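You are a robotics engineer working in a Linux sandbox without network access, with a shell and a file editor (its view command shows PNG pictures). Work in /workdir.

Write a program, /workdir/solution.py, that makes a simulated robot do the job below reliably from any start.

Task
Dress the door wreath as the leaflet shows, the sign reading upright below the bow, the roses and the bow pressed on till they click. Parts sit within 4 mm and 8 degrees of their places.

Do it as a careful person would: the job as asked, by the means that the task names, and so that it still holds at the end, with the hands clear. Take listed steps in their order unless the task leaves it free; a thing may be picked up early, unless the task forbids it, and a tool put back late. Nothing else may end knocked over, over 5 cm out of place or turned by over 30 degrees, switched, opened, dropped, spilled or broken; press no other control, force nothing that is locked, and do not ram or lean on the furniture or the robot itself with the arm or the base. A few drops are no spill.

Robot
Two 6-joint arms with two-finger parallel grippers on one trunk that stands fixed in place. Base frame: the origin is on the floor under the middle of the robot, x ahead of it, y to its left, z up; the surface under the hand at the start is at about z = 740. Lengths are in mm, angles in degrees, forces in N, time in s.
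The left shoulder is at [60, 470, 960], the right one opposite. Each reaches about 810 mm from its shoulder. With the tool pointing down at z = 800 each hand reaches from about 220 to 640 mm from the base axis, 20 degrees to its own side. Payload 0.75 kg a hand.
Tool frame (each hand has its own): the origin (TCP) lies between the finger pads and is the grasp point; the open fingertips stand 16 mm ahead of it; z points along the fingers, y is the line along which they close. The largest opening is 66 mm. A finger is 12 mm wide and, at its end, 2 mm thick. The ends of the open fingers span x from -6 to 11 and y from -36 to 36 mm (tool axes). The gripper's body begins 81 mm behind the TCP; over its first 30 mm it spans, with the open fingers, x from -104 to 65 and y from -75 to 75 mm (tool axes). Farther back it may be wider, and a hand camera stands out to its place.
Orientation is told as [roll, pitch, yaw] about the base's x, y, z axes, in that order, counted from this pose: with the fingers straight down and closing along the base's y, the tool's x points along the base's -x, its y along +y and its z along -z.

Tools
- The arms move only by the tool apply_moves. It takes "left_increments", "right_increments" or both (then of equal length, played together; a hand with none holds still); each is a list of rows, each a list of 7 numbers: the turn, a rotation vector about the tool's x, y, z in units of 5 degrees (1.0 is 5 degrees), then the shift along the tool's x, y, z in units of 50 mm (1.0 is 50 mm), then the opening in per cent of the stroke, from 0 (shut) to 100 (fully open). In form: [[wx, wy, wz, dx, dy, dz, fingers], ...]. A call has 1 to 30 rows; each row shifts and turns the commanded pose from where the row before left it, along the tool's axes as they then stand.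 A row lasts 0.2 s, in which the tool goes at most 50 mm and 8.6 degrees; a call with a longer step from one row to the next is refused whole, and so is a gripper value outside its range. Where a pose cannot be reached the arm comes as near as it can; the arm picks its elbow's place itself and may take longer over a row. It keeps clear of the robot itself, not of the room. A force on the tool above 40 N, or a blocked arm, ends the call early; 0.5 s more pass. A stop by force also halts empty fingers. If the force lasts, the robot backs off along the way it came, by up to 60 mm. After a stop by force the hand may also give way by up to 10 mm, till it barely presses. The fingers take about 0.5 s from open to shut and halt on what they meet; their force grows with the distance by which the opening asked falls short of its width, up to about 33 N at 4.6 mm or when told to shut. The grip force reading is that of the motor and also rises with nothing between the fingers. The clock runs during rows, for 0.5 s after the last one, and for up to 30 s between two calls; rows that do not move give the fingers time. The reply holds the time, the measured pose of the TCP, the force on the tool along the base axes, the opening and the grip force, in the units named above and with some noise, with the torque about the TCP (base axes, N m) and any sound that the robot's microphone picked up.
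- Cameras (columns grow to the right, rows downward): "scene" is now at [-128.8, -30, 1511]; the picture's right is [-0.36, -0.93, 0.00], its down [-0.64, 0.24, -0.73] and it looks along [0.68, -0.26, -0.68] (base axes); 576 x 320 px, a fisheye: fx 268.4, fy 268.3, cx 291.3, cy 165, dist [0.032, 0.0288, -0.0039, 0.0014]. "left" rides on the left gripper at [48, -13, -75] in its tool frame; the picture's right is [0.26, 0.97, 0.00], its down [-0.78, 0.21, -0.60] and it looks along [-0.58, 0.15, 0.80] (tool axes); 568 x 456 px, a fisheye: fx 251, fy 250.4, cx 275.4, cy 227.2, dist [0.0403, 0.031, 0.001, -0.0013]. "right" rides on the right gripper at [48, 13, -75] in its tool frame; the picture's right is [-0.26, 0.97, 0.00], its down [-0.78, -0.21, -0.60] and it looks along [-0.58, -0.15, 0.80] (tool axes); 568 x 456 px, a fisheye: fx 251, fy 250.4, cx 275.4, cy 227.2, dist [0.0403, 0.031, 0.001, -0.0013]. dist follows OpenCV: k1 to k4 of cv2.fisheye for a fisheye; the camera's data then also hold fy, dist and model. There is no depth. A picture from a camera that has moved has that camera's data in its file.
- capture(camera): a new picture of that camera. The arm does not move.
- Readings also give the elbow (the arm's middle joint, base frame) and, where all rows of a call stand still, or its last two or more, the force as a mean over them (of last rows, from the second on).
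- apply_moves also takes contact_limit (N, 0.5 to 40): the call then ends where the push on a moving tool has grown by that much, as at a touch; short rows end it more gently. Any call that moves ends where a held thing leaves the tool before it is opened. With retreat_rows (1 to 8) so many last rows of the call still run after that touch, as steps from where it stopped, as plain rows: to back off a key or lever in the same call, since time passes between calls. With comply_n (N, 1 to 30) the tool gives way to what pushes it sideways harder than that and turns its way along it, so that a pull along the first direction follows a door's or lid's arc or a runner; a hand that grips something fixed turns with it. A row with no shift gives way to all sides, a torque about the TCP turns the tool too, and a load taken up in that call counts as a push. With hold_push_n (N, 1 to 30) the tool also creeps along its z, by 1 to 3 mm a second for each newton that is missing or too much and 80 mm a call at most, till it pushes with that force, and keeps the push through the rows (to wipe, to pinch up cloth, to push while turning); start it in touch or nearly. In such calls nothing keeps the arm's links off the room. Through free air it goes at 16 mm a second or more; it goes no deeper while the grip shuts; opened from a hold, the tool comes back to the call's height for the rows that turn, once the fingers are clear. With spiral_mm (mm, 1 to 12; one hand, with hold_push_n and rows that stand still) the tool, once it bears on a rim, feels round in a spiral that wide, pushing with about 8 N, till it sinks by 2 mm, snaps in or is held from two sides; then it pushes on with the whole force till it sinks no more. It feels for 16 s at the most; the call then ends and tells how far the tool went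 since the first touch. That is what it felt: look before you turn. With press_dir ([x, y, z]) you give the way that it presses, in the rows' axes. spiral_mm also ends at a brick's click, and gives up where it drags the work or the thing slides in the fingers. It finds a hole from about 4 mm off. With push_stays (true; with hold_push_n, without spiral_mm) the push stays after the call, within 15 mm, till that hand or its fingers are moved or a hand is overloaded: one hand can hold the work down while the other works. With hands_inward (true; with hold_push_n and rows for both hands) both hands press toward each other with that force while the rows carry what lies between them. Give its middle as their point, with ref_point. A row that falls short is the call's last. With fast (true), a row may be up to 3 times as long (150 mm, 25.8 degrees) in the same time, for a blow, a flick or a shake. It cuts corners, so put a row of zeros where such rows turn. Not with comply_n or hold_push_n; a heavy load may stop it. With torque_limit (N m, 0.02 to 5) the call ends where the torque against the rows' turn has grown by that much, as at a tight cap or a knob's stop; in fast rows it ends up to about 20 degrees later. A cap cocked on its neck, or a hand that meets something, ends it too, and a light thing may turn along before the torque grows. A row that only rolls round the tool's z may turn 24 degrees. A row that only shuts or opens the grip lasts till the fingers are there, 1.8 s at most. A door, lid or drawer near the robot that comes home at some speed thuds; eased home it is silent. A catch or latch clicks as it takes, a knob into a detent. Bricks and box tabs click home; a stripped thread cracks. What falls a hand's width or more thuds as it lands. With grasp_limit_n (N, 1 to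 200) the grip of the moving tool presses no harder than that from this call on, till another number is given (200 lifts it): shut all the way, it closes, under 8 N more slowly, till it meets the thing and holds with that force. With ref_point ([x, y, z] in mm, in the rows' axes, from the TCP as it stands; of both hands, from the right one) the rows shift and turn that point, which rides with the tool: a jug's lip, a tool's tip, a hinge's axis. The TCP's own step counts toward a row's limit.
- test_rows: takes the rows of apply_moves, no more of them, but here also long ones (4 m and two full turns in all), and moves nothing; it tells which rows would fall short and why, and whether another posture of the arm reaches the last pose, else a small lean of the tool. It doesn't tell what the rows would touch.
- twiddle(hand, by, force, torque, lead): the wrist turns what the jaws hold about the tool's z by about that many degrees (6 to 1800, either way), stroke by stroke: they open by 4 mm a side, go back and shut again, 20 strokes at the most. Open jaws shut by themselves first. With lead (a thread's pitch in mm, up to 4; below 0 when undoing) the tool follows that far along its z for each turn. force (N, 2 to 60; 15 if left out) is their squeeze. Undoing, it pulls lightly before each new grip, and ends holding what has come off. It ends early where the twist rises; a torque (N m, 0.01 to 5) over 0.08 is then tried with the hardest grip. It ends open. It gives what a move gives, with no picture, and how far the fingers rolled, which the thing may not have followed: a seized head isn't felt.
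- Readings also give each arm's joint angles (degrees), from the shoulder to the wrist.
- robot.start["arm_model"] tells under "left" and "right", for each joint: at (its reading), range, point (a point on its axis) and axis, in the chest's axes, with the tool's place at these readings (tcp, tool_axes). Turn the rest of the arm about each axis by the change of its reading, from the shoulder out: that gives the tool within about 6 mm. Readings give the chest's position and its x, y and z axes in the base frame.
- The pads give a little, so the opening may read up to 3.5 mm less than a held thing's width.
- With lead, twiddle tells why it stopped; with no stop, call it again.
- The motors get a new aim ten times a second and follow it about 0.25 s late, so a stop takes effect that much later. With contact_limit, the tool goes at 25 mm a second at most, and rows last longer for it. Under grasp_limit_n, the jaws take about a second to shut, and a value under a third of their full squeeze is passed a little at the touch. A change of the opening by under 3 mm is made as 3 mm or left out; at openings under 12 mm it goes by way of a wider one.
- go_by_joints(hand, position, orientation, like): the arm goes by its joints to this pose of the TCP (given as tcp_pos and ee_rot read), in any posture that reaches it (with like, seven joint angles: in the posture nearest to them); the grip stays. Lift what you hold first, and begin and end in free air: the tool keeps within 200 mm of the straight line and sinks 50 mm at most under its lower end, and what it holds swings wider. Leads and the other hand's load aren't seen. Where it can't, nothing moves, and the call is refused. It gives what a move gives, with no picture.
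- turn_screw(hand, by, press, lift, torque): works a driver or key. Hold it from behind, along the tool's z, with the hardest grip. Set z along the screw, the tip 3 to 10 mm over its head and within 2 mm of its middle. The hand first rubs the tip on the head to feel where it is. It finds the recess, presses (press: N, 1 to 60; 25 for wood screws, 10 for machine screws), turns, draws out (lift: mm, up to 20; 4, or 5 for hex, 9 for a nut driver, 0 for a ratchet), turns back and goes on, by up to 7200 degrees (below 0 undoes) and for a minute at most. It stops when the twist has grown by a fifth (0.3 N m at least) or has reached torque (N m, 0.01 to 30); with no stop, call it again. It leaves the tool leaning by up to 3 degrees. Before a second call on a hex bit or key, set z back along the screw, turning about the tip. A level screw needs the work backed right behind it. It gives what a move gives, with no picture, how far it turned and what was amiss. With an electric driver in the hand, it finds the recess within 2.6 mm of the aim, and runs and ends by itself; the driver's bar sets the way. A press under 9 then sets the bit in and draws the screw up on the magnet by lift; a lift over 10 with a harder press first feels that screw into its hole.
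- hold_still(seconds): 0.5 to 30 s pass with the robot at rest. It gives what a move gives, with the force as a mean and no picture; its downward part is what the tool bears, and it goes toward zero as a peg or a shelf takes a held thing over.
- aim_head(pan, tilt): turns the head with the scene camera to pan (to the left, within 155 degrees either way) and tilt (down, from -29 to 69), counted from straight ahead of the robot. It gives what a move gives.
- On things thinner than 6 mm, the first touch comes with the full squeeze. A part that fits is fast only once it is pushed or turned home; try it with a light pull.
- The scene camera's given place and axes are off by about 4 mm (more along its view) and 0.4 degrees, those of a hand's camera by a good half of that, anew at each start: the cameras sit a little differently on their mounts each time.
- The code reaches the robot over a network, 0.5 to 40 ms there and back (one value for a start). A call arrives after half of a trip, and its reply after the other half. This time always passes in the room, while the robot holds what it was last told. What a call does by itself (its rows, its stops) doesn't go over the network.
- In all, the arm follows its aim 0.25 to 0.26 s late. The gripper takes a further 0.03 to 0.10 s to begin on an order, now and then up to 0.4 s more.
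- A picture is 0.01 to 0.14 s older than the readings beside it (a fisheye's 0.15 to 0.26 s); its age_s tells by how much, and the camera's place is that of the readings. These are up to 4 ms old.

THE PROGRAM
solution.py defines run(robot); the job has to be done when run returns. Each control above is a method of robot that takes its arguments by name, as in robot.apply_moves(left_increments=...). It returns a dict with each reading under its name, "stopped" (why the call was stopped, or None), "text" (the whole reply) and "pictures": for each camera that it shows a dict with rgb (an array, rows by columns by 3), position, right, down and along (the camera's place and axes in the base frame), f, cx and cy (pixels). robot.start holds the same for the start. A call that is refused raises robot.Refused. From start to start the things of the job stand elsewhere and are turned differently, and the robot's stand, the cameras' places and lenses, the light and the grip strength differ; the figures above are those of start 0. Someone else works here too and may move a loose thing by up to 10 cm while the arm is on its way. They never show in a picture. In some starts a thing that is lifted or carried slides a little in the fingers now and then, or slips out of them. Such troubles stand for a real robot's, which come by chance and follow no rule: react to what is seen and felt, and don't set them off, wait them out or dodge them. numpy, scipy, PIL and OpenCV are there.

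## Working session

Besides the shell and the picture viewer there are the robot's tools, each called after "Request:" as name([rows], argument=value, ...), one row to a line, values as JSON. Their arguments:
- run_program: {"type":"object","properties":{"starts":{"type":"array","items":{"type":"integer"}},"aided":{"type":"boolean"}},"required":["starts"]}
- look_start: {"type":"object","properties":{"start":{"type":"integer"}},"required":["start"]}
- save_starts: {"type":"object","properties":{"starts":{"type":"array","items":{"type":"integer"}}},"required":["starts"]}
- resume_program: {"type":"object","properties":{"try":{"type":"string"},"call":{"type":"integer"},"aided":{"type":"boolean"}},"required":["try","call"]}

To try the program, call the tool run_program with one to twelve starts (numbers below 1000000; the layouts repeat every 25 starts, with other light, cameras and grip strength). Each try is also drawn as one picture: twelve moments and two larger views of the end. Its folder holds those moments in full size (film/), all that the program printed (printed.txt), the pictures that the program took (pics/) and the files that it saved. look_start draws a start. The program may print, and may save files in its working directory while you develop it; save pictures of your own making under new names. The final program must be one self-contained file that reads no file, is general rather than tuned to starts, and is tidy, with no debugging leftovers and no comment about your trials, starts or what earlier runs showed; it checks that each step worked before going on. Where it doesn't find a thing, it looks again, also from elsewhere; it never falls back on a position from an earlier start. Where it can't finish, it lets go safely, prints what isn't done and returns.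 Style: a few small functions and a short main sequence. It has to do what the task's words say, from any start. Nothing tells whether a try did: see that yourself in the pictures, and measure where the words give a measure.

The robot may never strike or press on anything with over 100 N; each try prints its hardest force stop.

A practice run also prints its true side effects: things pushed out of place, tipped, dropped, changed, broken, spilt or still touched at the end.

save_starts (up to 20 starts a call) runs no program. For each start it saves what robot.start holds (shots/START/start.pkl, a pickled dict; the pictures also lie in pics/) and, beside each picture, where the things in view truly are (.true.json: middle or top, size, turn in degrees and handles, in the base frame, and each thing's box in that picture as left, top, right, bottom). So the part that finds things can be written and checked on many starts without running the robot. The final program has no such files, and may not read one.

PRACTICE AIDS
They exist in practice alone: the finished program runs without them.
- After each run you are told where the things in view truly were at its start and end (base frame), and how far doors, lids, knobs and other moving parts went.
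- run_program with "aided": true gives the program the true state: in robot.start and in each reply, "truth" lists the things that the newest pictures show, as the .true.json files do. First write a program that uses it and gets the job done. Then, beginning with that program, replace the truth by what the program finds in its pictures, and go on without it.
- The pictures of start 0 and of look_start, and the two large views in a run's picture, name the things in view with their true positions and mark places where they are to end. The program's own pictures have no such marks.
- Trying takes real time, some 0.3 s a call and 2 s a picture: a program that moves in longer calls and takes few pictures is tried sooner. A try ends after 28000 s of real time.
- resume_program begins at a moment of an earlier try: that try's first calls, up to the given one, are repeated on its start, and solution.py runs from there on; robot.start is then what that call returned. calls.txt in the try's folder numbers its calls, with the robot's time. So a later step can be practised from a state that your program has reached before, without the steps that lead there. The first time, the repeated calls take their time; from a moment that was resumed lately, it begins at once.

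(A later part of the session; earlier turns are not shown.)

```bash
cd /workdir && cat dev/src/i_moves.py dev/src/j_main.py
```

```text
# ---------------------------------------------------------------- handling

SEARCH = [(-1, 0), (-3, 0), (1, 0), (-1, 2), (-1, 0), (-1, -2)]  # mm along and across the line of sight


def grab(arm, kind, tool):
    """Come down from above a tool pose and close the fingers on a part; the loop's wire is only hemmed in."""
    tips = (5, 0, 16)
    arm.settle(hovering(tool), tips, 1.5, 4)
    arm.line(tool, 10, free=False)
    arm.settle(tool, tips, 1.4, 3 if kind.width > 40 else 1.5)
    arm.fingers(kind.width * (kind is WIRE), grasp_limit_n=20 if kind in (SIGN, PEG, LEAF) else 40)
    TRACE("grab", kind.name, arm.width, apply(arm.tool(), tips) - apply(tool, tips), arm.joints)
    if abs(arm.width - kind.width) > 3 + kind.width / 10:
        raise Trouble(f"the fingers did not close on the {kind.name} as they should")


def release(arm, kind):
    """Open the fingers, only a little over a flat part, and rise clear of what they held."""
    arm.fingers(min(arm.width + (14 if kind.clicks else 7), 66))
    arm.load = None
    arm.line(arm.raised(hovering(arm.tool()), 0), 10)
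    arm.fingers(opening(kind))


def pick(bench, arm, kind, pose, reach, grasp):
    """Take a loose part; reach is the tool's pose in the part's frame, grasp what it is once the part has straightened."""
    bench.failed.append(pose @ reach)
    bench.use(arm).fingers(opening(kind))
    arm.travel(hovering(pose @ reach))
    view = arm.look()
    seen, score = refine([view], kind.solids, kind.feature, pose, [2, 2, 1, 1, 1, 2], (12, 8, 5, 3), shift(middle_of(kind, pose)))
    TRACE("last look", kind.name, round(score, 2), (seen - pose)[:3, 3], draw=([view], kind, seen), part=(kind, seen))
    if score < FAINT:
        raise Trouble(f"the {kind.name} is no longer where it was")
    grab(arm, kind, seen @ reach)
    bench.take(kind, pose)
    arm.load, arm.origin, arm.glances, arm.clicked = kind, seen, [], False
    arm.held = arm.grasped = squeezed(kind, inverse(arm.tool()) @ seen, grasp)
    arm.line(arm.raised(arm.tool(), arm.tool()[2, 3] + HOVER), 10, free=False)
    arm.look()
    bench.failed.pop()


def steer(arm, goal, within=0.8):
    """Bring the held part to a pose through free air."""
    arm.line(goal @ inverse(arm.held), 10)
    arm.settle(goal @ inverse(arm.held), arm.held[:3, 3], within, 2.5 * within)


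def above(arm, goal):
    """How far the held part is above a pose."""
    return (arm.tool() @ arm.held - goal)[2, 3]


def sink(arm, goal):
    """Lower the held part toward a pose; how far it stays above it."""
    arm.line(goal @ inverse(arm.held), 5, free=False)
    return above(arm, goal)


def set_down(bench, arm, goal):
    """Put the held part down; a place at which something is in the way is not tried again."""
    kind = arm.load
    bench.blocked.append([*middle_of(kind, goal)[:2], 30, DISC])
    arm.travel(lifted(goal, HOVER + 15) @ inverse(arm.held))
    arm.look()
    steer(arm, lifted(goal, 8), 1.5)
    if sink(arm, lifted(goal, -1)) < 1.5:
        sink(arm, lifted(goal, -3))
    release(arm, kind)
    bench.blocked.pop()
    bench.sightings.append((kind, goal, 1))


def press_home(arm, seat):
    """Feel for the hole where the part sits on the tip, then press harder and harder till it clicks; stop where it has missed."""
    if above(arm, seat) > 5:
        arm.seek()
    found = arm.tool()
    TRACE("seek", arm.clicked, (arm.tool() @ arm.held - seat)[:3, 3])
    with suppress(Trouble):
        for force in (13, 18, 23, 28):
            if not arm.clicked and -6 - force / 10 < above(arm, seat) < 6.5:
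                arm.press(found, force)
                TRACE("press", force, arm.clicked, (arm.tool() @ arm.held - seat)[:3, 3])
        arm.follow([arm.joints], free=False)
    return arm.clicked


def slide_home(arm, seat):
    """Lower a part that is on its peg's tip; where it catches on the peg's shoulder, feel for the way on."""
    if arm.load is not SIGN:
        sink(arm, lifted(seat, -0.5))
    for _ in range(3):
        TRACE("slide", (arm.tool() @ arm.held - seat)[:3, 3])
        if above(arm, seat) > 3.5:
            arm.seek()


def approach(bench, arm, local):
    """Go above a tool pose that is given in the ring's frame; a view from there, to which the ring has been fitted."""
    for again in (False, True):
        arm.travel(arm.raised(bench.ring @ local))
        view = arm.look()
        if bench.follow_ring([view]) or again:
            return view
        bench.find_ring(arm)


def thread(bench, arm, pegs, like):
    """Lower the held part onto its pegs. After a miss, aim a little to one side; the loop and the bow need a new grasp then."""
    kind = arm.load
    local, tips = seat_on_ring(kind, pegs) @ like, PEG_TOP - DISC - 11.5 * kind.clicks
    for _ in range(1 if kind in (LOOP, BOW) else 3):
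        view = approach(bench, arm, local @ inverse(arm.held))
        steer(arm, lifted(bench.ring @ local, tips + 9), 2)
        bench.follow_ring([view, arm.look()])
        sight = turn("z", bearing((bench.ring @ local - view.pose)[:3, 3]))
        seat = shift(apply(sight, (*SEARCH[bench.misses % len(SEARCH)], 0))) @ bench.ring @ local
        steer(arm, lifted(seat, tips + 5))
        TRACE("hover", (arm.tool() @ arm.held - seat)[:3, 3], arm.joints.round(), look=arm, pegs=pegs)
        lag = sink(arm, lifted(seat, tips - 9.5))
        TRACE("sink", lag)
        if press_home(arm, seat) if kind.clicks else lag < 5.5:
            bench.misses = 0
            return kind.clicks or slide_home(arm, seat)
        bench.misses += 1
        arm.line(lifted(arm.tool(), tips + 9 - above(arm, seat)), 5, free=False)
    raise Trouble(f"the {kind.name} would not go onto its peg")


def put_back(bench, arm):
    """Set the held part down on a free patch, upright if the arm can, or else where it came from."""
    arm.line(arm.raised(arm.tool()), 15, free=False)
    goals = [(arm.origin, 8)] + [(pose, extra) for attitude, extra in ((LOBES.get(arm.load, np.eye(4)), 0), (arm.tool() @ arm.held, 5))
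                                 for pose in resting_places(bench, arm.load, attitude, arm.shoulder * [7, 0.5, 0.8], 4)]
    index, like, cost = best_goal(bench, arm, goals)
    TRACE("put back", index, round(cost, 1), goals[index][0][:3, 3])
    set_down(bench, arm, goals[index][0] @ like)


def let_go(bench):
    """Set down what a hand still holds, open the fingers and raise the hands."""
    for arm in bench.arms:
        if arm.load and not arm.holds():
            x, y, _ = middle_of(arm.load, arm.tool() @ arm.held)
            bench.released[arm.load] = [shift(np.array([x, y, DISC]) - arm.load.middle)]
        for _ in range(3):
            if arm.holds() and not arm.clicked:
                with suppress(Trouble):
                    put_back(bench, arm)
        arm.load = None
        with suppress(Trouble):
            arm.fingers(min(arm.width + 20, 66))
            arm.travel(arm.raised(arm.tool()))


def carry(bench, kind, pose, goal_lists):
    """Pick a part up for one of the (goal, cost); later lists of them count only while the earlier ones are a strain.

    The arm, the index of the goal that suits the part as it lies in the fingers, the goal, and the part's turn there."""
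    goals, cost, goal_lists = [], np.inf, filter(None, goal_lists)
    for more in goal_lists:
        goals += more
        arm, reach, grasp, cost = best_grasp(bench, kind, pose, goals)
        TRACE("plan", kind.name, len(goals), arm and arm.name, round(cost, 1))
        if cost < FAIR:
            break
    if cost == np.inf:
        raise Trouble(f"the {kind.name} is out of reach")
    pick(bench, arm, kind, pose, reach, grasp)
    goals[0] = goals[0][0], goals[0][1] + distrust(reach, grasp)
    for more in chain([[]], goal_lists):
        goals += more
        index, like, cost = best_goal(bench, arm, goals)
        TRACE("goal", index, round(cost, 1))
        if cost < 1.5 * FAIR:
            break
    if cost == np.inf:
        raise Trouble(f"the {kind.name} lies badly in the fingers")
    return arm, index, goals[index][0], like


def within_grasp(bench, pose):
    """The bow's pose; where it is tipped so that no hand gets at its knot, it is first moved by one of its lobes."""
    arm = bench.nearest_arm(pose[:3, 3])
    costs = {kind: min(table(bench, arm, kind, aim).min() + extra for aim, extra in plays(bench, kind, pose @ frame)) + FAIR * (kind is not BOW)
             for kind, frame in {BOW: np.eye(4), **LOBES}.items()}
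    lobe = min(costs, key=costs.get)
    TRACE("within grasp", list(costs.values()))
    if lobe is BOW:
        return pose
    places = stopovers(bench, BOW, pose, pose, bench.seat(BOW, *BOW.seats))
    arm, index, goal, _ = carry(bench, lobe, pose @ LOBES[lobe], [[(place @ LOBES[lobe], cost) for place, cost in places]])
    set_down(bench, arm, goal)
    return bench.inspect(BOW, places[index][0])


def move_aside(bench, kind, guess, keep_off):
    pose = bench.inspect(kind, guess)
    if pose is not None:
        near = bench.nearest_arm(pose[:3, 3]).shoulder * [7, 0.5, 0.8]
        places = ([(goal, 0) for goal in resting_places(bench, kind, attitude, near, 4, keep_off)] for attitude in (np.eye(4), pose))
        arm, _, goal, like = carry(bench, kind, pose, places)
        set_down(bench, arm, goal @ like)


def take_hold(bench, holds, motion=np.eye(4)):
    """Close the fingers on the easiest of some (kind, pose) on the ring, in a way that also suits it after a motion."""
    moved = copy(bench)
    moved.ring = motion @ bench.ring
    costs = [[table(bench, arm, kind, pose) + table(moved, arm, kind, motion @ pose) for kind, pose in holds] for arm in bench.arms]
    side, hold, spin, tilt = np.unravel_index(np.argmin(costs), np.shape(costs))
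    arm, (kind, pose) = bench.arms[side], holds[hold]
    TRACE("take hold", kind.name, motion[:3, 3], arm.name, hold, np.min(costs))
    if np.min(costs) > 2 * HARD:
        raise Trouble(f"the {kind.name} on the ring is out of reach")
    planned, local = bench.ring, inverse(bench.ring) @ pose @ grasps(kind)[spin, tilt]
    bench.failed.append(bench.ring @ local)
    bench.use(arm).fingers(opening(kind))
    approach(bench, arm, local)
    if norm((bench.ring - planned)[:3, 3]) > 12:
        raise Trouble("the ring has been moved")
    arm.line(hovering(bench.ring @ local))
    grab(arm, kind, bench.ring @ local)
    bench.failed.pop()
    return arm, kind


def twist(bench, kind, pegs, angle):
    """Turn a part on its peg back by the angle that it is off."""
    others = copy(bench)
    others.placed = [entry for entry in bench.placed if entry != (kind, pegs)]
    arm, handle = take_hold(others, handles(kind, bench.seat(kind, pegs) @ turn("z", angle), bench.pinned(pegs)))
    bench.ring, seat = others.ring, others.seat(kind, pegs)
    arm.line(seat @ turn("z", -angle) @ inverse(seat) @ arm.tool(), 5, free=False)
    release(arm, handle)


def slide_ring(bench, holds, motion):
    """Move the ring on the board by one of some (kind, pose) on it."""
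    arm, handle = take_hold(bench, holds, motion)
    arm.line(motion @ arm.tool(), 6, free=False)
    bench.ring = motion @ bench.ring
    release(arm, handle)
    bench.find_ring(arm)


def turn_ring(bench):
    """Turn the bare ring by its vine till its top is the far side."""
    for _ in range(8):
        try:
            bench.find_ring(bench.use(bench.nearest_arm(bench.ring[:3, 3])))
            angle = np.clip(wrap(yaw_of(bench.board) - yaw_of(bench.ring)), -50, 50)
            if abs(angle) < 15:
                return
            holds = [(VINE, bench.ring @ turn("z", 45 * peg + 22.5) @ shift(PEGS[0])) for peg in range(8)]
            slide_ring(bench, holds, bench.ring @ turn("z", angle) @ inverse(bench.ring))
        except Trouble as trouble:
            TRACE("TROUBLE", trouble)
            let_go(bench)


def best_pull(bench, toward, reluctance):
    """(peg, step, cylinders swept, loose parts in the way, gain) of the pull that brings the ring nearest to a place."""
    pulls, centre = [(None, None, None, [], 12)], bench.ring[:3, 3]
    for peg, length in product(range(8), range(15, 140, 5)):
        step = length * heading(yaw_of(bench.ring) + 45 * peg)
        sweep = np.array([[*(centre + share * step)[:2], 126, DISC] for share in (0.4, 0.7, 1)])
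        x, y, _ = apply(inverse(bench.board), centre + step)
        blockers = [part for part in bench.loose() if (gaps(cylinders([part]), sweep) < cylinders([part])[:, 2]).any()]
        if x > -75 and abs(y) < 58 and SIGN not in (kind for kind, _ in blockers):
            gain = norm(centre[:2] - toward) - norm((centre + step)[:2] - toward) + 300 * bench.overhangs()
            pulls.append((peg, step, sweep, blockers, gain - reluctance * len(blockers)))
    return best(pulls)


def draw_ring(bench, toward, reluctance=40):
    """Slide the ring over the free middle of the board toward a place; loose parts in its way are moved first."""
    for _ in range(3):
        peg, step, sweep, blockers, _ = best_pull(bench, toward, reluctance)
        if peg is None:
            return
        try:
            for kind, pose in blockers:
                move_aside(bench, kind, pose, sweep + [0, 0, 20, 0])
            rose = [(kind, bench.seat(kind, pegs)) for kind, pegs in bench.placed if kind.clicks and peg in pegs]
            slide_ring(bench, rose or [(PEG, bench.ring @ shift(PEGS[peg]))], shift(step))
        except Trouble as trouble:
            TRACE("TROUBLE", trouble)
            let_go(bench)


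# ------------------------------------------------------------------ the job

def choices(bench, kind, pegs, attempt):
    """Rough poses of the loose parts of a kind; the nearest to the seat comes first, and another on each new attempt."""
    poses = [pose for other, pose in bench.loose() if other is kind]
    poses.sort(key=lambda pose: norm((pose - bench.seat(kind, pegs))[:3, 3]))
    first = attempt % max(len(poses), 1)
    return poses[first:] + poses[:first]


def find(bench, kind, pegs, attempt):
    """The pose of a loose part of a kind; where a look fails, both hands look from other places and less will do."""
    likely = [bench.nearest_arm(pose[:3, 3]) for pose in choices(bench, kind, pegs, attempt)[:1]]
    for again, arms in enumerate((likely, bench.arms, bench.arms)):
        for arm in arms:
            bench.survey(arm, attempt + again)
        sure = choices(bench, kind, pegs, attempt)
        faint = [pose for pose, _ in bench.candidates(kind)[len(sure):len(sure) + 2 * again]]
        for guess in bench.released.pop(kind, []) + sure + faint:
            pose = bench.inspect(kind, guess, max(0.36 - 0.03 * (attempt + again), FAINT))
            if pose is not None:
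                return pose
    raise Trouble(f"no loose {kind.name} is in sight")


def bring_within_reach(bench, kind, pegs, attempt):
    """Draw the ring toward the arm on the part's side where the seat is a strain for it."""
    for pose in choices(bench, kind, pegs, attempt)[:1]:
        arm = bench.nearest_arm(pose[:3, 3])
        costs = {arm: onward(bench, arm, kind, bench.seat(kind, pegs)).min() for arm in bench.arms}
        TRACE("reach", kind.name, pegs, arm.name, list(costs.values()))
        if costs[arm] > EASY or bench.overhangs():
            draw_ring(bench, (300, -120 * arm.side), 40 if min(costs.values()) < FAIR else 3)


def deliver(bench, kind, pegs, pose):
    """Take a part to its seat, by way of resting places where one grasp does not do.

    A part creeps round on its peg till another is on it, so it is set straight each time just before."""
    beneath = {BOW: LOOP, RED: ROSETTE}.get(kind)
    for _ in range(4):
        pose = within_grasp(bench, pose) if kind is BOW and pose is not None else pose
        if pose is None or beneath and mount(bench, beneath, pegs) and (beneath, pegs) not in bench.placed:
            break
        seat = bench.seat(kind, pegs)
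        attitudes = (np.eye(4), pose) if tilt_of(pose) < 100 else (ON_ITS_SIDE,)
        goal_lists = chain([[(seat, 0)]], (stopovers(bench, kind, attitude, pose, seat) for attitude in attitudes))
        arm, index, goal, like = carry(bench, kind, pose, goal_lists)
        if index == 0:
            thread(bench, arm, pegs, like)
            bench.placed.append((kind, pegs))
            return release(arm, kind)
        set_down(bench, arm, goal @ like)
        pose = bench.inspect(kind, goal @ like)
    raise Trouble(f"the {kind.name} did not get to its peg")


def seen_at_seat(bench, kind, pegs):
    """The pose of a part on its pegs as close views show it, or None; the other hand looks where one fails."""
    middle = middle_of(kind, bench.seat(kind, pegs))
    for arm in sorted(bench.arms, key=lambda arm: norm(arm.tool()[:3, 3] - middle)):
        views = close_views(bench.use(arm), middle, 200 if kind is SIGN else 150)
        bench.follow_ring(views, whole=True)
        bench.mask(views, [] if kind.clicks else [RED, WHITE, BOW])
        seat = bench.seat(kind, pegs)
        starts = [lifted(seat, 10)] + [seat @ turn("z", angle) for angle in (0, -12, 12, -24, 24)]
        pose, score = best(refine(views, kind.solids, kind.feature, start, [1.5, 1.5, 2, 3, 4, 5]) for start in starts)
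        TRACE("check", kind.name, round(score, 2), (inverse(seat) @ pose)[:3, 3], round(tilt_of(pose), 1), round(wrap(yaw_of(inverse(seat) @ pose), kind.period), 1), draw=(views, kind, pose), part=(kind, pose), ring=bench.ring)
        if score > LIKELY:
            return pose


def true_up(bench, kind, pegs):
    """Check a part on the ring: put it on anew where it is not down on its peg, and turn it where it is askew."""
    pinned = bench.pinned(pegs)
    for _ in range(4):
        pose = seen_at_seat(bench, kind, pegs)
        if pose is None:
            bench.placed = [entry for entry in bench.placed if pinned or entry != (kind, pegs)]
            bench.released[kind] = [bench.seat(kind, pegs)]
            raise Trouble(f"the {kind.name} is not seen at its place")
        error = inverse(bench.seat(kind, pegs)) @ pose
        angle = bearing(middle_of(kind, error)) if kind is LOOP else wrap(yaw_of(error), kind.period)
        if not pinned and (norm(error[:3, 3]) > (7 if kind is LOOP else 5) or tilt_of(error) > {LOOP: 15, SIGN: 3}.get(kind, 7)):
            deliver(bench, kind, pegs, pose)
        elif abs(angle) < (8 if kind.clicks else 6.5 if pinned else 3.5):
            return
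        elif kind.clicks:
            break
        else:
            if kind is LOOP and pinned:
                draw_ring(bench, (300, -120 * bench.nearest_arm(pose[:3, 3]).side))
            twist(bench, kind, pegs, angle)
    raise Trouble(f"the {kind.name} does not lie as it should")


def mount(bench, kind, pegs):
    """Fill one seat or check it, starting anew after whatever goes wrong; what is still amiss then, or None."""
    for attempt in range(8):
        try:
            if (kind, pegs) not in bench.placed:
                bring_within_reach(bench, kind, pegs, attempt)
                deliver(bench, kind, pegs, find(bench, kind, pegs, attempt))
            if kind not in (RED, WHITE):
                true_up(bench, kind, pegs)
            return None
        except Trouble as trouble:
            TRACE("TROUBLE", trouble)
            amiss = str(trouble)
            let_go(bench)
            if attempt > 0 and bench.pinned(pegs):
                break
    return amiss


def dress(bench, amiss):
    """Put the parts on in the leaflet's order; those that can still turn are checked again at the end."""
    turn_ring(bench)
    draw_ring(bench, (330, 0))
    for kind in (*LEAFLET_ORDER, LOOP, ROSETTE):
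        for pegs in kind.seats:
            amiss[kind, pegs] = mount(bench, kind, pegs)
            if (kind, pegs) not in bench.placed:
                return


def run(robot):
    bench = Bench(robot)
    TRACE("bench", bench=bench)
    amiss = {(kind, pegs): "not put on" for kind in LEAFLET_ORDER for pegs in kind.seats}
    if any(get_bearings(bench) for _ in range(3)):
        dress(bench, amiss)
    for arm in bench.arms:
        with suppress(Trouble):
            arm.home()
    for (kind, pegs), reason in amiss.items():
        if reason:
            print(f"Not done: the {kind.name} on the {PEG_NAMES[pegs[0]]} peg ({reason}).")
    if not any(amiss.values()):
        print("The wreath is dressed.")
```

```bash
cd /workdir && cat dev/src/b_view.py dev/src/c_fit.py dev/src/f_find.py
```

```text
# ---------------------------------------------------------------- pictures

CELL = 3  # mm that a cell of an overhead image spans
FINGER = [[(x, y, z) for x, z, thick in corners for y in (0, thick)] for corners in (
    [(11, 16, 2.5), (-1, 16, 2.5), (24, -44, 20), (-11, -63, 24), (24, -63, 24)],
    [(24, -44, 20), (34, -54, 23), (34, -64, 23), (30, -81, 26), (-14, -81, 26), (-11, -63, 24)])]


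def finger_solids(width, steps=7):
    """The fingers at an opening, as convex point sets in the tool frame."""
    blend = np.linspace(0, 1, steps)[:, None, None, None]
    solids = [(np.array(part) + [0, width / 2, 0]) * [1, side, 1] for part in FINGER for side in (-1, 1)]
    return [np.unique((solid[:, None] * blend + solid[None] * (1 - blend)).reshape(-1, 3), axis=0) for solid in solids]


def camera_pose(picture):
    pose = shift(picture["position"])
    pose[:3, :3] = Rotation.from_matrix(np.transpose([picture["right"], picture["down"], picture["along"]])).as_matrix()
    return pose


def blur(image, sigma):
    return cv2.GaussianBlur(image.astype(np.float32), (0, 0), sigma)


def sample(image, pixels):
    return cv2.remap(image, np.array(pixels, np.float32, ndmin=3), None, cv2.INTER_LINEAR)


class View:
    """A picture with its lens, the place that it was taken from, and the pixels that nothing hides."""

    def __init__(self, picture, arm=None, tips=16):
        self.focus, self.centre = np.array([picture["f"], picture["fy"]]), np.array([picture["cx"], picture["cy"]])
        self.dist, self.pose = picture["dist"], camera_pose(picture)
        self.colour, self.layers = blur(picture["rgb"] / 255, 0.6), {}
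        rows, columns = np.indices(self.colour.shape[:2])
        self.clear = (np.hypot(columns - self.centre[0], rows - self.centre[1]) < 1.12 * self.focus[0]).astype(np.float32)
        self.clear[:3], self.clear[-3:], self.clear[:, :3], self.clear[:, -3:] = 0, 0, 0, 0
        if arm:
            self.joints = arm.backward(self.pose @ inverse(arm.mount))
            self.tool, self.pose = arm.tool(self.joints), arm.eye(self.joints, arm.errors)
            self.hide(self.tool, [solid[solid[:, 2] <= tips + 0.1] for solid in finger_solids(arm.width)], 6)

    def layer(self, feature):
        """The image that a feature function makes of the picture."""
        if feature not in self.layers:
            self.layers[feature] = feature(self.colour).astype(np.float32)
        return self.layers[feature]

    def hide(self, pose, solids, margin):
        """Leave the pixels of convex solids out of what is measured."""
        for solid in solids:
            hull = cv2.convexHull(np.clip(self.project(apply(pose, solid)), -2000, 2000).astype(np.int32))
            cv2.fillConvexPoly(self.clear, hull, 0)
            cv2.polylines(self.clear, [hull], True, 0, 2 * margin)

    def lens(self, local):
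        """Pixels of points in the camera's frame."""
        radius = np.maximum(norm(local[..., :2]), 1e-9)
        angle = np.arctan2(radius, local[..., 2])
        bent = angle * np.polyval([*self.dist[::-1], 1], angle ** 2)
        return self.centre + self.focus * local[..., :2] * (bent / radius)[..., None]

    def project(self, points):
        return self.lens(apply(inverse(self.pose), points))


def redness(colour):
    red, green, blue = cv2.split(colour)
    return ramp((red - np.maximum(green, blue)) / (red + 0.03), 0.4, 0.6)


def greenness(colour):
    red, green, blue = cv2.split(colour)
    return ramp((green - np.maximum(red, blue)) / (green + 0.06), 0.04, 0.14)


def goldness(colour):
    """Golden, or glaring as satin does."""
    red, green, blue = cv2.split(colour)
    return np.maximum(ramp((green - blue) / (green + 0.03), 0.3, 0.55) * (red > green), ramp(green, 0.75, 0.88))


def warmth(colour):
    red, green, blue = cv2.split(colour)
    return ramp((red - blue) / (red + 0.03), 0.1, 0.25) * (green > blue)


def greyness(colour):
    return 1 - ramp((colour.max(2) - colour.min(2)) / (colour.max(2) + 0.03), 0.1, 0.45)


def whiteness(colour):
    return colour.min(2) ** 2


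def ink(colour):
    """Crimson, as the sign's lettering is."""
    red, green, blue = cv2.split(colour)
    return ramp((red - 2 * green + blue) / (red + 0.03), 0.05, 0.25)


def novelty(colour):
    """How much each pixel stands out from the smooth board or table around it."""
    root = np.sqrt(colour)
    return ramp(norm(root - cv2.medianBlur((root * 255).astype(np.uint8), 17) / 255), 0.02, 0.07)


def brass(colour):
    """Standing out and not green, as the hanging loop is."""
    return novelty(colour) * (1 - greenness(colour))


def wiry(colour):
    """On a thin line, the more so on a yellow one."""
    def ridge(image, kind):
        return cv2.morphologyEx(image, kind, cv2.getStructuringElement(cv2.MORPH_ELLIPSE, (9, 9)))

    red, green, blue = cv2.split(colour)
    line = np.maximum(*(norm(ridge(np.sqrt(colour), kind)) for kind in (cv2.MORPH_TOPHAT, cv2.MORPH_BLACKHAT)))
    yellow = ridge((np.minimum(red, green) - blue) / (green + 0.05), cv2.MORPH_TOPHAT)
    return (ramp(line, 0.02, 0.12) + ramp(yellow, 0.03, 0.15)) / 2 * (1 - greenness(colour))


def figured(colour):
    return cv2.morphologyEx(novelty(colour).astype(np.float32), cv2.MORPH_CLOSE, np.ones((7, 7)))


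def petals(colour):
    """Grey and finely figured, as the white roses are."""
    return figured(colour) * (0.4 + 0.6 * greyness(colour)) * (1 - redness(colour))


def ribbon(colour):
    """Golden and finely figured, as the bow is."""
    return figured(colour) * (0.2 + 0.5 * goldness(colour) + 0.3 * warmth(colour))


def grid(centre, half, step=CELL):
    """Places on the level of the centre."""
    x, y = np.meshgrid(*(np.arange(-h, h + step / 2, step) for h in np.broadcast_to(half, 2)), indexing="ij")
    return np.dstack([x, y, 0 * x]) + centre


def overhead(views, places, *features):
    """Each feature's mean at the places over the views that show them; near views count more."""
    total, weights = np.zeros((len(features),) + places.shape[:2]), 0.05
    for view in views:
        pixels = view.project(places)
        weight = sample(view.clear, pixels) * np.minimum((350 / norm(places - view.pose[:3, 3])) ** 3, 1)
        total, weights = total + [weight * sample(view.layer(feature), pixels) for feature in features], weights + weight
    return total / weights


def mean_over(image, kernel):
    return cv2.filter2D(image, -1, kernel / kernel.sum(), borderType=cv2.BORDER_CONSTANT)


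def around(image, outer, inner=0):
    """Mean of an overhead image over a disc or a ring around each cell."""
    radius = norm(grid([0, 0, 0], outer // CELL * CELL))
    return mean_over(image, (radius <= outer) & (radius >= inner))


def oblong(image, half, yaw):
    """Mean of an overhead image over a turned rectangle around each cell."""
    places = apply(turn("z", -yaw), grid([0, 0, 0], norm(half) // CELL * CELL))
    return mean_over(image, (abs(places[..., :2]) <= half).all(2))


def peak(places, score):
    return places.reshape(-1, 3)[score.argmax()], score.max()


# ----------------------------------------------------------- outline fitting

ROUGH = 0.03


def outline(project, solids, spacing=3.0):
    """Points on the outline of a union of convex solids, their outward normals in the picture, and their solids."""
    hulls = []
    for solid, pixels in zip(solids, np.split(project(np.concatenate(solids)), np.cumsum([len(s) for s in solids]))):
        order = cv2.convexHull(pixels.astype(np.float32), returnPoints=False)[:, 0]
        order = np.append(order, order[0])
        sides = np.diff(pixels[order], axis=0)
        lengths = norm(sides) + 1e-9
        along, outward = np.append(0, np.cumsum(lengths)), sides[:, ::-1] * [1, -1] / lengths[:, None]
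        stops = np.arange(0, along[-1], spacing)
        side = np.searchsorted(along, stops, "right") - 1
        share = ((stops - along[side]) / lengths[side])[:, None]
        hulls.append((solid[order[side]] * (1 - share) + solid[order[side + 1]] * share, outward[side],
                      pixels[order[side]] + sides[side] * share, outward, (pixels[order[:-1]] * outward).sum(1)))
    points, normals, pixels = (np.concatenate([hull[k] for hull in hulls]) for k in range(3))
    free = np.all([((pixels + 1.5 * normals) @ outward.T - levels).max(1) > 0.5 for *_, outward, levels in hulls], 0)
    return points[free], normals[free], np.repeat(range(len(hulls)), [len(hull[0]) for hull in hulls])[free]


def edges(view, features, pixels, normals, reach):
    """How far along each normal the thing seems to end, and how sure that is.

    Its edge is a change of colour with calm beyond it, or one at which the thing's feature falls."""
    steps = np.arange(-reach - 3, reach + 8)
    lines = pixels[:, None] + normals[:, None] * steps[:, None]
    colour = sample(view.layer(np.sqrt), lines)
    inside = sum(sample(view.layer(feature), lines) * (features == feature)[:, None] for feature in set(features))
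    change, at = norm(colour[:, 2:] - colour[:, :-2]), np.arange(2 * reach + 1) + 2
    before, peak, after = (change[:, at + k] for k in (-1, 0, 1))
    beyond = np.mean([change[:, at + k] for k in (3, 4, 5, 6)], 0)
    fall = ramp(inside[:, at - 1] - inside[:, at + 3], -0.15, 0.35)
    sure = (peak >= before) * (peak > after) * (peak / (peak + 0.04 + 3 * beyond) + peak / (peak + 0.04) * fall) / 2 * ramp(fall, -0.1, 0.2)
    best = np.arange(len(pixels)), np.argmax(sure * np.exp(-0.5 * (steps[at + 1] / reach) ** 2), 1)
    between = 0.5 * (before - after)[best] / np.minimum((before - 2 * peak + after)[best], -1e-6)
    return best[1] - reach + np.clip(between, -0.5, 0.5), sure[best]


def fit(views, solids, feature, place, sigma, reaches, start=None):
    """Parameters that lay the solids' outline on the edges in the views, and how well it then lies.

    place(parameters, view) is the pose of the solids in the camera's frame; sigma is each parameter's spread.
    The outline of a thick solid is only roughly known, so it counts less, the more so from close by."""
    sigma, rough = np.array(sigma, float), ROUGH * np.array([np.ptp(solid, axis=0).min() for solid in solids])
    x, features = 0 * sigma if start is None else start, np.broadcast_to(feature, len(solids))
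    for reach in reaches:
        rows = [np.zeros((0, len(x) + len(views) + 3))]
        for view, bias in zip(views, 0.3 * np.eye(len(views))):
            pose = place(x, view)
            points, normals, owners = outline(lambda p: view.lens(apply(pose, p)), solids)
            pixels, *moved = view.lens(apply(np.array([pose] + [place(x + step, view) for step in np.diag(sigma) / 100]), points))
            slopes = 100 * ((moved - pixels) * normals).sum(2).T
            doubt = 3 * rough[owners] ** 2 * (view.focus[0] / norm(apply(pose, points))) ** 3
            found = np.c_[slopes, np.tile(bias, (len(pixels), 1)), np.transpose(edges(view, features[owners], pixels, normals, reach)), doubt]
            rows.append(found[sample(view.clear, pixels)[0] > 0.9])
        rows = np.concatenate(rows)
        slope, (miss, sure, doubt) = rows[:, :-3], rows[:, -3:].T
        pull, left = np.r_[-x / sigma, np.zeros(len(views))], miss
        for scale in (1, 0.5, 0.3, 0.3):
            trust = sure ** 2 / (0.5 + doubt / 2) / (1 + left ** 2 / ((scale * reach) ** 2 + doubt / 8))
            step = np.linalg.solve(slope.T @ (slope * trust[:, None]) + np.eye(len(pull)), slope.T @ (trust * miss) + pull)
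            left = miss - slope @ step
        x = x + step[:len(x)] * sigma
    return x, np.sum(sure * np.exp(-left ** 2 / (6 + doubt / 8))) / (len(left) + 15)


def refine(views, solids, feature, pose, sigma, reaches=(8, 5, 3, 3), frame=None):
    """The pose, shifted along and turned about the axes of a frame, that fits the views best, and how well."""
    frame = shift(pose[:3, 3]) if frame is None else frame
    eyes, local = {view: inverse(view.pose) @ frame for view in views}, inverse(frame) @ pose
    x, score = fit(views, solids, feature, lambda x, view: eyes[view] @ shift(x[:3], x[3:]) @ local, sigma, reaches)
    return frame @ shift(x[:3], x[3:]) @ local, score


def best(tries):
    """The try with the highest score, which is its last item."""
    return max(tries, key=lambda found: found[-1])


# ----------------------------------------------------------- finding the parts

BOARD_HALF = np.array([180, 400])
SURE, LIKELY, FAINT = 0.42, 0.3, 0.25  # scores of a fit or a sighting


def tilt_of(pose):
    return arccos(pose[..., 2, 2])


def yaw_of(pose):
    return bearing(pose[..., :2, 0] + pose[..., 1::-1, 1] * [1, -1])


def levelled(pose, point=(0, 0, 0)):
    """The pose set upright about one of its points."""
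    return shift(apply(pose, point)) @ turn("z", yaw_of(pose)) @ shift(-np.array(point))


def find_board(views, near):
    places = grid([*near[:2], BOARD], (330, 560))
    wood, = overhead(views, places, warmth)
    yaw, middle, _ = best((yaw, *peak(places, oblong(wood, BOARD_HALF, yaw) - 0.6 * oblong(wood, BOARD_HALF + 30, yaw)))
                          for yaw in range(-15, 16, 3))
    top = box(*np.outer(BOARD_HALF, (-1, 1)), (0,))
    return refine(views, [top], warmth, shift(middle) @ turn("z", yaw), [6, 6, 0.01, 0.01, 0.01, 2], (10, 6, 4))[0]


def floor(board, points):
    return np.where((abs(apply(inverse(board), points)[..., :2]) < BOARD_HALF).all(-1), BOARD, TABLE)


def fitted(kind, views, pose, reaches=(6, 4, 3, 3), spread=6):
    """The pose of a part, refined from a guess, and how well it fits."""
    lean = 1 if kind.clicks and tilt_of(pose) < 10 else 5
    return refine(views, kind.solids, kind.feature, pose, [spread] * 3 + [lean, lean, 1.6 * spread], reaches,
                  shift(middle_of(kind, pose)))


def squeezed(kind, held, grasp):
    """A part's pose in the tool's frame once the pads have closed on it: midway between them and square to them."""
    pinch, along = apply(held, kind.pinch * UP), held[:3, :3] @ np.cross(UP, grasp[:3, 1])
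    square = along * [1, 0, 1]
    return shift(pinch * [1, 0, 1], np.degrees(np.cross(along, square / norm(square)))) @ shift(-pinch) @ held


def in_hand(glances, kind, grasped):
    """The pose of a held part in the tool's frame. All glances come from one side, so it stays close to the grasp."""
    sigma = np.array([1.1, 0.7, 1.1, *((0.7, 2, 0.7) if kind is SIGN else (3, 0.8, 3))]) / np.sqrt(len(glances))
    pose, score = refine(glances, kind.solids, kind.feature, grasped, sigma, frame=shift(apply(grasped, kind.pinch * UP)))
    TRACE("in_hand", kind.name, round(score, 2), (pose - grasped)[:3, 3], rotvec(pose @ inverse(grasped)), draw=(glances[-1:], kind, pose))
    return pose


def right_way_up(views, sign):
    """The sign's pose with the bulk of its lettering, the small letters, in its lower half."""
    writing, = overhead(views, apply(sign, grid([0, 0, 4.5], (14, 70), 1)), ink)
    return sign if writing[:10].mean() > writing[-10:].mean() else sign @ turn("z", 180)


def unlikeliness(kind, pose, board):
    """What counts against a pose: that it is tipped, and that it is sunk into the table or floats above it."""
    points = apply(pose, np.concatenate(kind.solids))
    return 0.03 * (tilt_of(pose) > 25) + 0.15 * ramp(abs((points[:, 2] - floor(board, points)).min()), 8, 23)


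def search(kind, views, middle):
    """Fits of a part in all the ways in which it may lie around a point."""
    for attitudes in kind.rests:
        rough = [fitted(kind, views, pose, (12, 8, 4)) for pose in shift(middle) @ attitudes @ shift(-np.array(kind.middle))]
        for (pose, _), nudge in product(sorted(rough, key=lambda found: -found[1])[:3], 7 * np.r_[np.eye(3), -np.eye(3), [[0, 0, 0]]]):
            yield fitted(kind, views, shift(nudge) @ pose, (8, 5, 3, 3))


def recognise(kind, views, near, board):
    """The pose of the part of this kind near a place, and how well it fits the close views."""
    levels = [grid(near + rise * UP, 2 * kind.radius + 30) for rise in (-9, -3, 3, 9, 17, 25)]
    middle, clue = best(peak(places, kind.score(*overhead(views, places, *kind.clues)) - ramp(norm(places - near), 20, 120))
                        for places in levels)
    tries = []
    for nudge in (0, *(14 * heading(np.array([180, 270, 90, 0])) + 8 * UP)):
        tries += search(kind, views, middle + nudge)
        pose, score = max(tries, key=lambda found: found[1] - unlikeliness(kind, found[0], board))
        if score > SURE:
            break
    if kind.clicks and tilt_of(pose) < (15 if kind is BOW else 30):
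        pose, score = fitted(kind, views, levelled(pose, kind.middle))
    return right_way_up(views, pose) if kind is SIGN else pose, min(score - unlikeliness(kind, pose, board), clue)


def spot(views, region, weight, missing, known):
    """(kind, rough pose, score) of what looks like the missing parts; the places of other parts count less."""
    sightings, known = [], list(known)
    for kind in filter(missing.get, (RED, ROSETTE, LOOP, SIGN, BOW, WHITE)):
        places = region + (kind.middle[2] - 2 + 10 * (kind is SIGN)) * UP
        score = weight(kind, places) * kind.score(*overhead(views, places, *kind.clues))
        for other, pose in known:
            taken = gaps(places, cylinders([(other, pose)])) < 15
            score = np.where(taken, 0 if other is kind else np.minimum(score, FAINT + 0.05 * score), score)
        for count in range(missing[kind] + 2):
            place, value = peak(places, score)
            score = score * (norm(places - place) > 1.5 * kind.radius)
            sightings.append((kind, shift(place - kind.middle), value if count < missing[kind] else min(value, SURE)))
        known += [(kind, pose) for other, pose, value in sightings if other is kind and value > SURE]
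    return [sighting for sighting in sightings if sighting[2] > FAINT]
```

```bash
cd /workdir && cat dev/src/e_ring.py dev/src/x_log.py dev/res.py dev/e19.py dev/mk.sh dev/n.sh; ls
```

```text
# -------------------------------------------------------------------- ring

ERROR_SIGMA = [1.5, 1, 1, 3, 2, 3, 2, 2, 2, 0.3, 0.3, 0.3, 0.3, 0.3, 0.3]
LEAVES = (69, 112, 135, 168, 192, 223, 237, 258, 292)  # bearings from the top peg at which the vine's rim has a leaf
GAPS = (2, 124, 159, 178, 203, 215, 245, 249, 272, 283, 302, 313, 325, 347, 357)  # and at which it has none


def ring_centre(views, near, half):
    """Middle of the best ring of leaves on the table, and how much of it shows."""
    places = grid([*near[:2], 770], half)
    green, = overhead(views, places, greenness)
    score = around(green, 122, 78) - 0.5 * around(green, 55)
    return peak(places + (DISC - 770) * UP, score)


def spot_pegs(view, near):
    """Bearings and pixels of the white peg discs, found without trusting the camera's pose."""
    centre = ring_centre([view], near, 190)[0] + UP
    places = grid(centre, 150, 1.5)
    white, clear = (sample(image, view.project(places)) for image in (view.colour.min(2), view.clear))
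    spots = (blur(white, 3) - blur(white, 9)) * (blur(clear, 4) > 0.97) * (abs(norm(places - centre) - 100) < 18)
    peaks = places[(spots == cv2.dilate(spots, np.ones((21, 21)))) & (spots > 0.45 * spots.max())]
    angles = bearing(peaks - centre)
    regular = abs(wrap(angles - peg_phase(angles), 45)) < 9
    return angles[regular], view.project(peaks[regular])


def peg_phase(angles):
    return np.degrees(np.angle(np.exp(8j * np.radians(angles)).sum())) / 8


def top_first(views, ring):
    """The bare ring's pose with x toward its top peg, where its uneven leaves clearly tell which that is.

    The pegs look alike, but each takes only its own kind of part."""
    turns = ring @ turn("z", 45 * np.arange(8))
    green, = overhead(views, apply(turns, 118 * heading(LEAVES + GAPS) - 3 * UP), greenness)
    scores = green[:, :len(LEAVES)].mean(1) - green[:, len(LEAVES):].mean(1)
    TRACE("top", scores.round(2).tolist())
    return turns[scores.argmax()] if scores.max() - np.sort(scores)[-2] > 0.2 else ring


def calibrate(arm, views, near):
    """The arm's errors and the bare ring's pose that agree best with the views, and each view's agreement."""
    spots = [spot_pegs(view, near) for view in views]
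    yaw = peg_phase(np.concatenate([angles for angles, _ in spots]))
    sigma, solids = np.r_[6, 6, 10, ERROR_SIGMA], [solid + peg for peg in PEGS for solid in peg_solids()]

    def ring(x):
        return shift(near + [x[0], x[1], 0]) @ turn("z", yaw + x[2])

    def place(x, view):
        return inverse(arm.eye(view.joints, x[3:])) @ ring(x)

    def cost(x):
        misses = [view.lens(apply(place(x, view), PEGS[np.rint((angles - yaw) / 45).astype(int) % 8] + UP)) - pixels
                  for view, (angles, pixels) in zip(views, spots)]
        return np.r_[np.concatenate(misses).ravel() / 2, x / sigma]

    x = least_squares(cost, least_squares(cost, 0 * sigma, loss="soft_l1").x, loss="cauchy").x
    x, _ = fit(views, solids, whiteness, place, sigma, (4, 3, 2, 2), x)
    return x[3:], ring(x), [fit([view], solids, whiteness, lambda _, v: place(x, v), [1], [2])[1] for view in views]


def viewpoint(arm, target, azimuth, tilt, distance, sight=(-0.33, 0.1, 0.94), lowest=855):
    """A reachable tool pose from which the hand camera sees a target along a line of sight, or None."""
    pose = leaning([0, 0, 0], azimuth, tilt)
    ray = pose[:3, :3] @ (np.array(sight) * [1, -arm.side, 1])
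    poses = shift(target - np.outer(distance + np.arange(0, 250, 10), ray) - pose[:3, :3] @ arm.mount[:3, 3]) @ pose
    return next(iter(poses[(poses[:, 2, 3] >= lowest) & (arm.margin(poses) > 0)]), None)


def ring_views(arm, centre):
    """Pictures of the ring from postures that differ enough to tell the joints' errors apart."""
    views, toward = [], bearing(centre - arm.shoulder)
    for swing, tilt, spin, aside, distance in [(0, 10, 0, 0, 300), (-45, 20, -10, -40, 220), (-35, 35, 25, 30, 180),
                                               (0, 35, -30, 0, 170), (35, 35, -20, -30, 180), (45, 20, 10, 40, 220),
                                               (25, 5, 20, 0, 200), (-25, 5, -20, 0, 200), (0, 25, 0, 0, 150)]:
        for short in range(0, 200, 30):
            target = centre + aside * heading(toward + 90) - short * heading(toward)
            pose = viewpoint(arm, target, toward + swing, tilt, distance)
            if pose is not None and arm.margin(pose @ turn("z", spin)) > 0:
                arm.travel(pose @ turn("z", spin))
                views.append(arm.look())
                break
    return views


def views_of(arm, targets, distance, **sight):
    """A picture of each (target, swing, tilt); the hand swings less, or stays short of it, where it must."""
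    views = []
    for target, swing, tilt in targets:
        toward = bearing(target - arm.shoulder)
        poses = (viewpoint(arm, target - short * heading(toward), toward + swing * share, tilt + 12 * (1 - share), distance, **sight)
                 for short in range(0, 200, 25) for share in (1, 0.6))
        pose = next((pose for pose in poses if pose is not None), None)
        if pose is not None:
            arm.travel(pose)
            views.append(arm.look())
    if not views:
        raise Trouble(f"the {arm.name} hand cannot look there")
    return views


def survey_views(arm, middle):
    """Pictures of the arm's half of the table, taken past the finger tips."""
    stops = [(-140, 420, 5), (110, 400, 15), (110, 220, 15), (-140, 230, 5), (-120, 30, 10), (80, 30, 20)]
    return views_of(arm, [(middle + [x, -arm.side * y, 0], 0, tilt) for x, y, tilt in stops], 290, sight=(-0.12, 0, 1))


def close_views(arm, target, distance=150):
    return views_of(arm, [(target, swing, tilt) for swing, tilt in ((-40, 20), (40, 20), (0, 5))], distance)




# ---- development logging
import pickle, time, traceback, os
LOG=[]; KEEP={}; STATE={'n':0,'truth':[],'img':0,'t0':time.time(),'caps':0}
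np.set_printoptions(precision=1,suppress=True,linewidth=250,legacy='1.25') if np.__version__[0]=='2' else np.set_printoptions(precision=1,suppress=True,linewidth=250)
def say(*a): print(f'[{STATE["n"]}]',*a,file=open('notes.txt','a'))
KN={'red rose head':RED,'white rose head':WHITE,'leaf rosette':ROSETTE,'gold bow':BOW,'hanging loop':LOOP,'welcome sign':SIGN}
def tpose(t):
    k=KN[t['name']]; off={BOW:[12,0,0],LOOP:[-31.5,0,0],ROSETTE:[0,4.2,0]}.get(k,[0,0,0]); z=t['foot_top_z'][0]
    return shift([*t['centre'][:2],z])@turn('z',t['yaw']+90)@shift(off)
def crop(view,c,half,solids=(),n=240):
    eye=view.pose[:3,3]; d=np.asarray(c,float)-eye; D=norm(d); d/=D
    r=np.cross(d,[0,0,1.] if eye[2]>300 else [-.7,0,-.7]); r/=norm(r); u=np.cross(r,d); a=np.linspace(-half,half,n)
    uv=view.project(c+a[None,:,None]*r-a[:,None,None]*u).astype(np.float32)
    im=cv2.remap((np.clip(view.colour,0,1)*255).astype(np.uint8),uv,None,cv2.INTER_CUBIC)
    if len(solids):
        P,N,_=outline(view.project,solids,4.0); ok=sample(view.clear,view.project(P))[0]>.9; Q=P-eye; Q=Q*(D/np.maximum(Q@d,1e-3))[:,None]
        for x,y in zip((Q@r)[ok],(Q@u)[ok]):
            if abs(x)<half and abs(y)<half: cv2.circle(im,(int(round((x+half)/(2*half)*(n-1))),int(round((half-y)/(2*half)*(n-1)))),1,(0,255,255),-1)
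    return im
def TRACE(*a,draw=None,ring=None,part=None,look=None,pegs=None,only=True,bench=None):
  if bench: KEEP["bench"]=bench
  if not only: return
  try:
    a=[round(float(x),2) if isinstance(x,(float,np.floating)) else x for x in a]; T=STATE['truth']
    if look is not None and T:
        STATE['spy'].capture(camera=look.name); T=STATE['truth']; R=STATE.get('ring'); b=KEEP['bench']
        if R is not None:
            seat=R@turn('z',45*np.rint((yaw_of(b.ring)-yaw_of(R))/45))@seat_on_ring(look.load,pegs); c=[t for t in T if KN.get(t['name']) is look.load and t['foot_top_z'][0]>790]
            if c: t=min(c,key=lambda t:norm(tpose(t)[:2,3]-seat[:2,3])); a+=['TRUE',(tpose(t)-seat)[:3,3],'tilt',t['tilt'],'yaw',round(wrap(t['yaw']+90-yaw_of(seat),look.load.period))]
    if ring is not None and STATE.get('ring') is not None: a+=['ringerr',(ring-STATE['ring'])[:2,3],round(wrap(yaw_of(ring)-yaw_of(STATE['ring']),45),1)]
    if part is not None:
        c=[t for t in T if KN.get(t['name']) is part[0]]
        if c: t=min(c,key=lambda t:norm(tpose(t)[:3,3]-part[1][:3,3])); a+=['parterr',(part[1]-tpose(t))[:3,3],'T',t['tilt'],'yaw',round(wrap(yaw_of(part[1])-t['yaw']-90,part[0].period))]
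    if draw is not None:
        V,k,P=draw; S=[apply(P,s) for s in getattr(k,'solids',k)]; pts=np.concatenate(S); c=(pts.min(0)+pts.max(0))/2; half=max(50,1.15*norm(pts-c).max())
        os.makedirs('draw',exist_ok=True)
        for v in V[:3]:
            STATE['img']+=1; im=crop(v,c,half,S); cv2.putText(im,f'{STATE["img"]} {a[0]}',(2,12),0,.45,(255,255,0),1); cv2.imwrite(f'draw/{STATE["img"]}.jpg',im[...,::-1])
        a+=[f'#{STATE["img"]}']
    say(*a)
    if a[0]=='TROUBLE': print(STATE['n'],a[1])
  except Exception: say('trace failed',a,traceback.format_exc()[-300:])
class Spy:
    def __init__(s,robot): s.r=robot; s.start=robot.start; s.Refused=robot.Refused
    def __getattr__(s,name):
        def call(**kw):
            assert STATE['n']<KEEP.get('limit',2700),'too many calls'
            r=getattr(s.r,name)(**kw); STATE['n']+=1
            if name=='capture':
                STATE['caps']+=1; STATE['truth']=r.get('truth',[])
                for t in STATE['truth']:
                    if 'vine' in t['name']: STATE['ring']=shift([*t['centre'][:2],DISC])@turn('z',t['yaw']+90)
            h=[l for l in r['text'].split('\n') if 'heard' in l]
            if h or r['stopped']: say('   >>',h,r['stopped'])
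            LOG.append((name,kw,{k:v for k,v in r.items() if k!='pictures'})); return r
        return call
main=run
def run(robot):
    spy=STATE['spy']=Spy(robot); t=time.time()
    try: main(spy)
    except Exception: say(traceback.format_exc()); print(traceback.format_exc()[-600:])
    finally:
        say('real time',time.time()-t,'cpu',time.process_time(),'pictures',STATE['caps'])
        pickle.dump(LOG,open('log.pkl','wb'))
        if 'bench' in KEEP: pickle.dump({a.name:(a.errors,a.base,a.mount) for a in KEEP['bench'].arms},open('cal.pkl','wb'))


def resumed(robot, run, board, ring, placed):
    """A bench for a resumed try."""
    reply = robot.hold_still(seconds=0.5)
    pics = {n: robot.capture(camera=n)["pictures"][n] for n in ("right", "left")}
    robot.start = {**reply, "pictures": pics}
    bench = Bench(robot)
    TRACE("bench", bench=bench)
    for arm in bench.arms:
        arm.errors, arm.base, arm.mount = pickle.load(open(f'/workdir/runs/{run}/cal.pkl', 'rb'))[arm.name]
        arm.opening = min(100, arm.width / 0.66)
        arm.sent = arm.forward(arm.joints + DROOP)
    bench.board = shift([*board[:2], BOARD]) @ turn("z", board[2])
    bench.ring = shift([*ring[:2], DISC]) @ turn("z", ring[2])
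    bench.placed = placed
    return bench


def truly(name, near=None):
    return [(t['centre'], t['yaw'], t['tilt']) for t in STATE['truth'] if name in t['name']]
ALL = [(k, p) for k in LEAFLET_ORDER for p in k.seats]


def main(robot):
    KEEP['limit'] = 500
    bench = resumed(robot, '037_start12', (504.2, -9.9, -0.97), (437, -6, 1.0), ALL[:-1])
    pose = bench.inspect(BOW, shift([756, -316, 742]))
    arm = bench.arms[0]
    home = pose
    for b, a, z in ((-45, 0, 17), (45, 0, 17), (-55, 0, 17), (-45, 0, 19.5), (55, 0, 15), (-40, 0, 13)):
        aim = levelled(pose) @ turn('z', b) @ shift((z - 19.5) * UP)
        cost = table(bench, arm, BOW, aim)
        i, j = np.unravel_index(cost.argmin(), cost.shape)
        say('cost', b, cost.min(), SPINS[i], TILTS[j])
        if cost.min() == np.inf: continue
        tool = aim @ grasps(BOW)[i, j]
        arm.fingers(66)
        arm.travel(hovering(tool))
        try:
            grab(arm, BOW, tool)
        except Trouble as t:
            say(t)
        arm.look(); say(truly('bow'), arm.width, 'want', yaw_of(aim) - 90)
        arm.line(lifted(arm.tool(), 12), 10, free=False)
        arm.look(); say(truly('bow'), arm.width)
        # put it back as it was, as far as the arm can
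        arm.line(lifted(arm.tool(), -12), 10, free=False)
        arm.fingers(66)
        arm.line(arm.raised(hovering(arm.tool()), 0), 10)
        pose = bench.inspect(BOW, pose)
        if pose is None or tilt_of(pose) > 10: break
#!/bin/bash
cd /workdir; cat dev/src/[a-w]_*.py dev/src/x_log.py "$@" > solution.py; python3 -m py_compile solution.py
#!/bin/bash
# usage: n.sh run start from to [regex]
awk -v a=$3 -v b=$4 'match($0,/^\[[0-9]+\]/){n=substr($0,2,RLENGTH-2)+0} n>=a&&n<=b' /workdir/runs/$(printf %03d $1)_start$2/notes.txt | tr -s ' ' | sed 's/\[ /[/g; s/ \]/]/g; s/hanging loop/loop/; s/leaf rosette/rosette/; s/\. / /g; s/\.\]/]/g' | grep -E "${5:-.}" | cut -c1-${W:-170}
__pycache__
dev
old
pics
runs
shots
solution.py
start0
tmp
```

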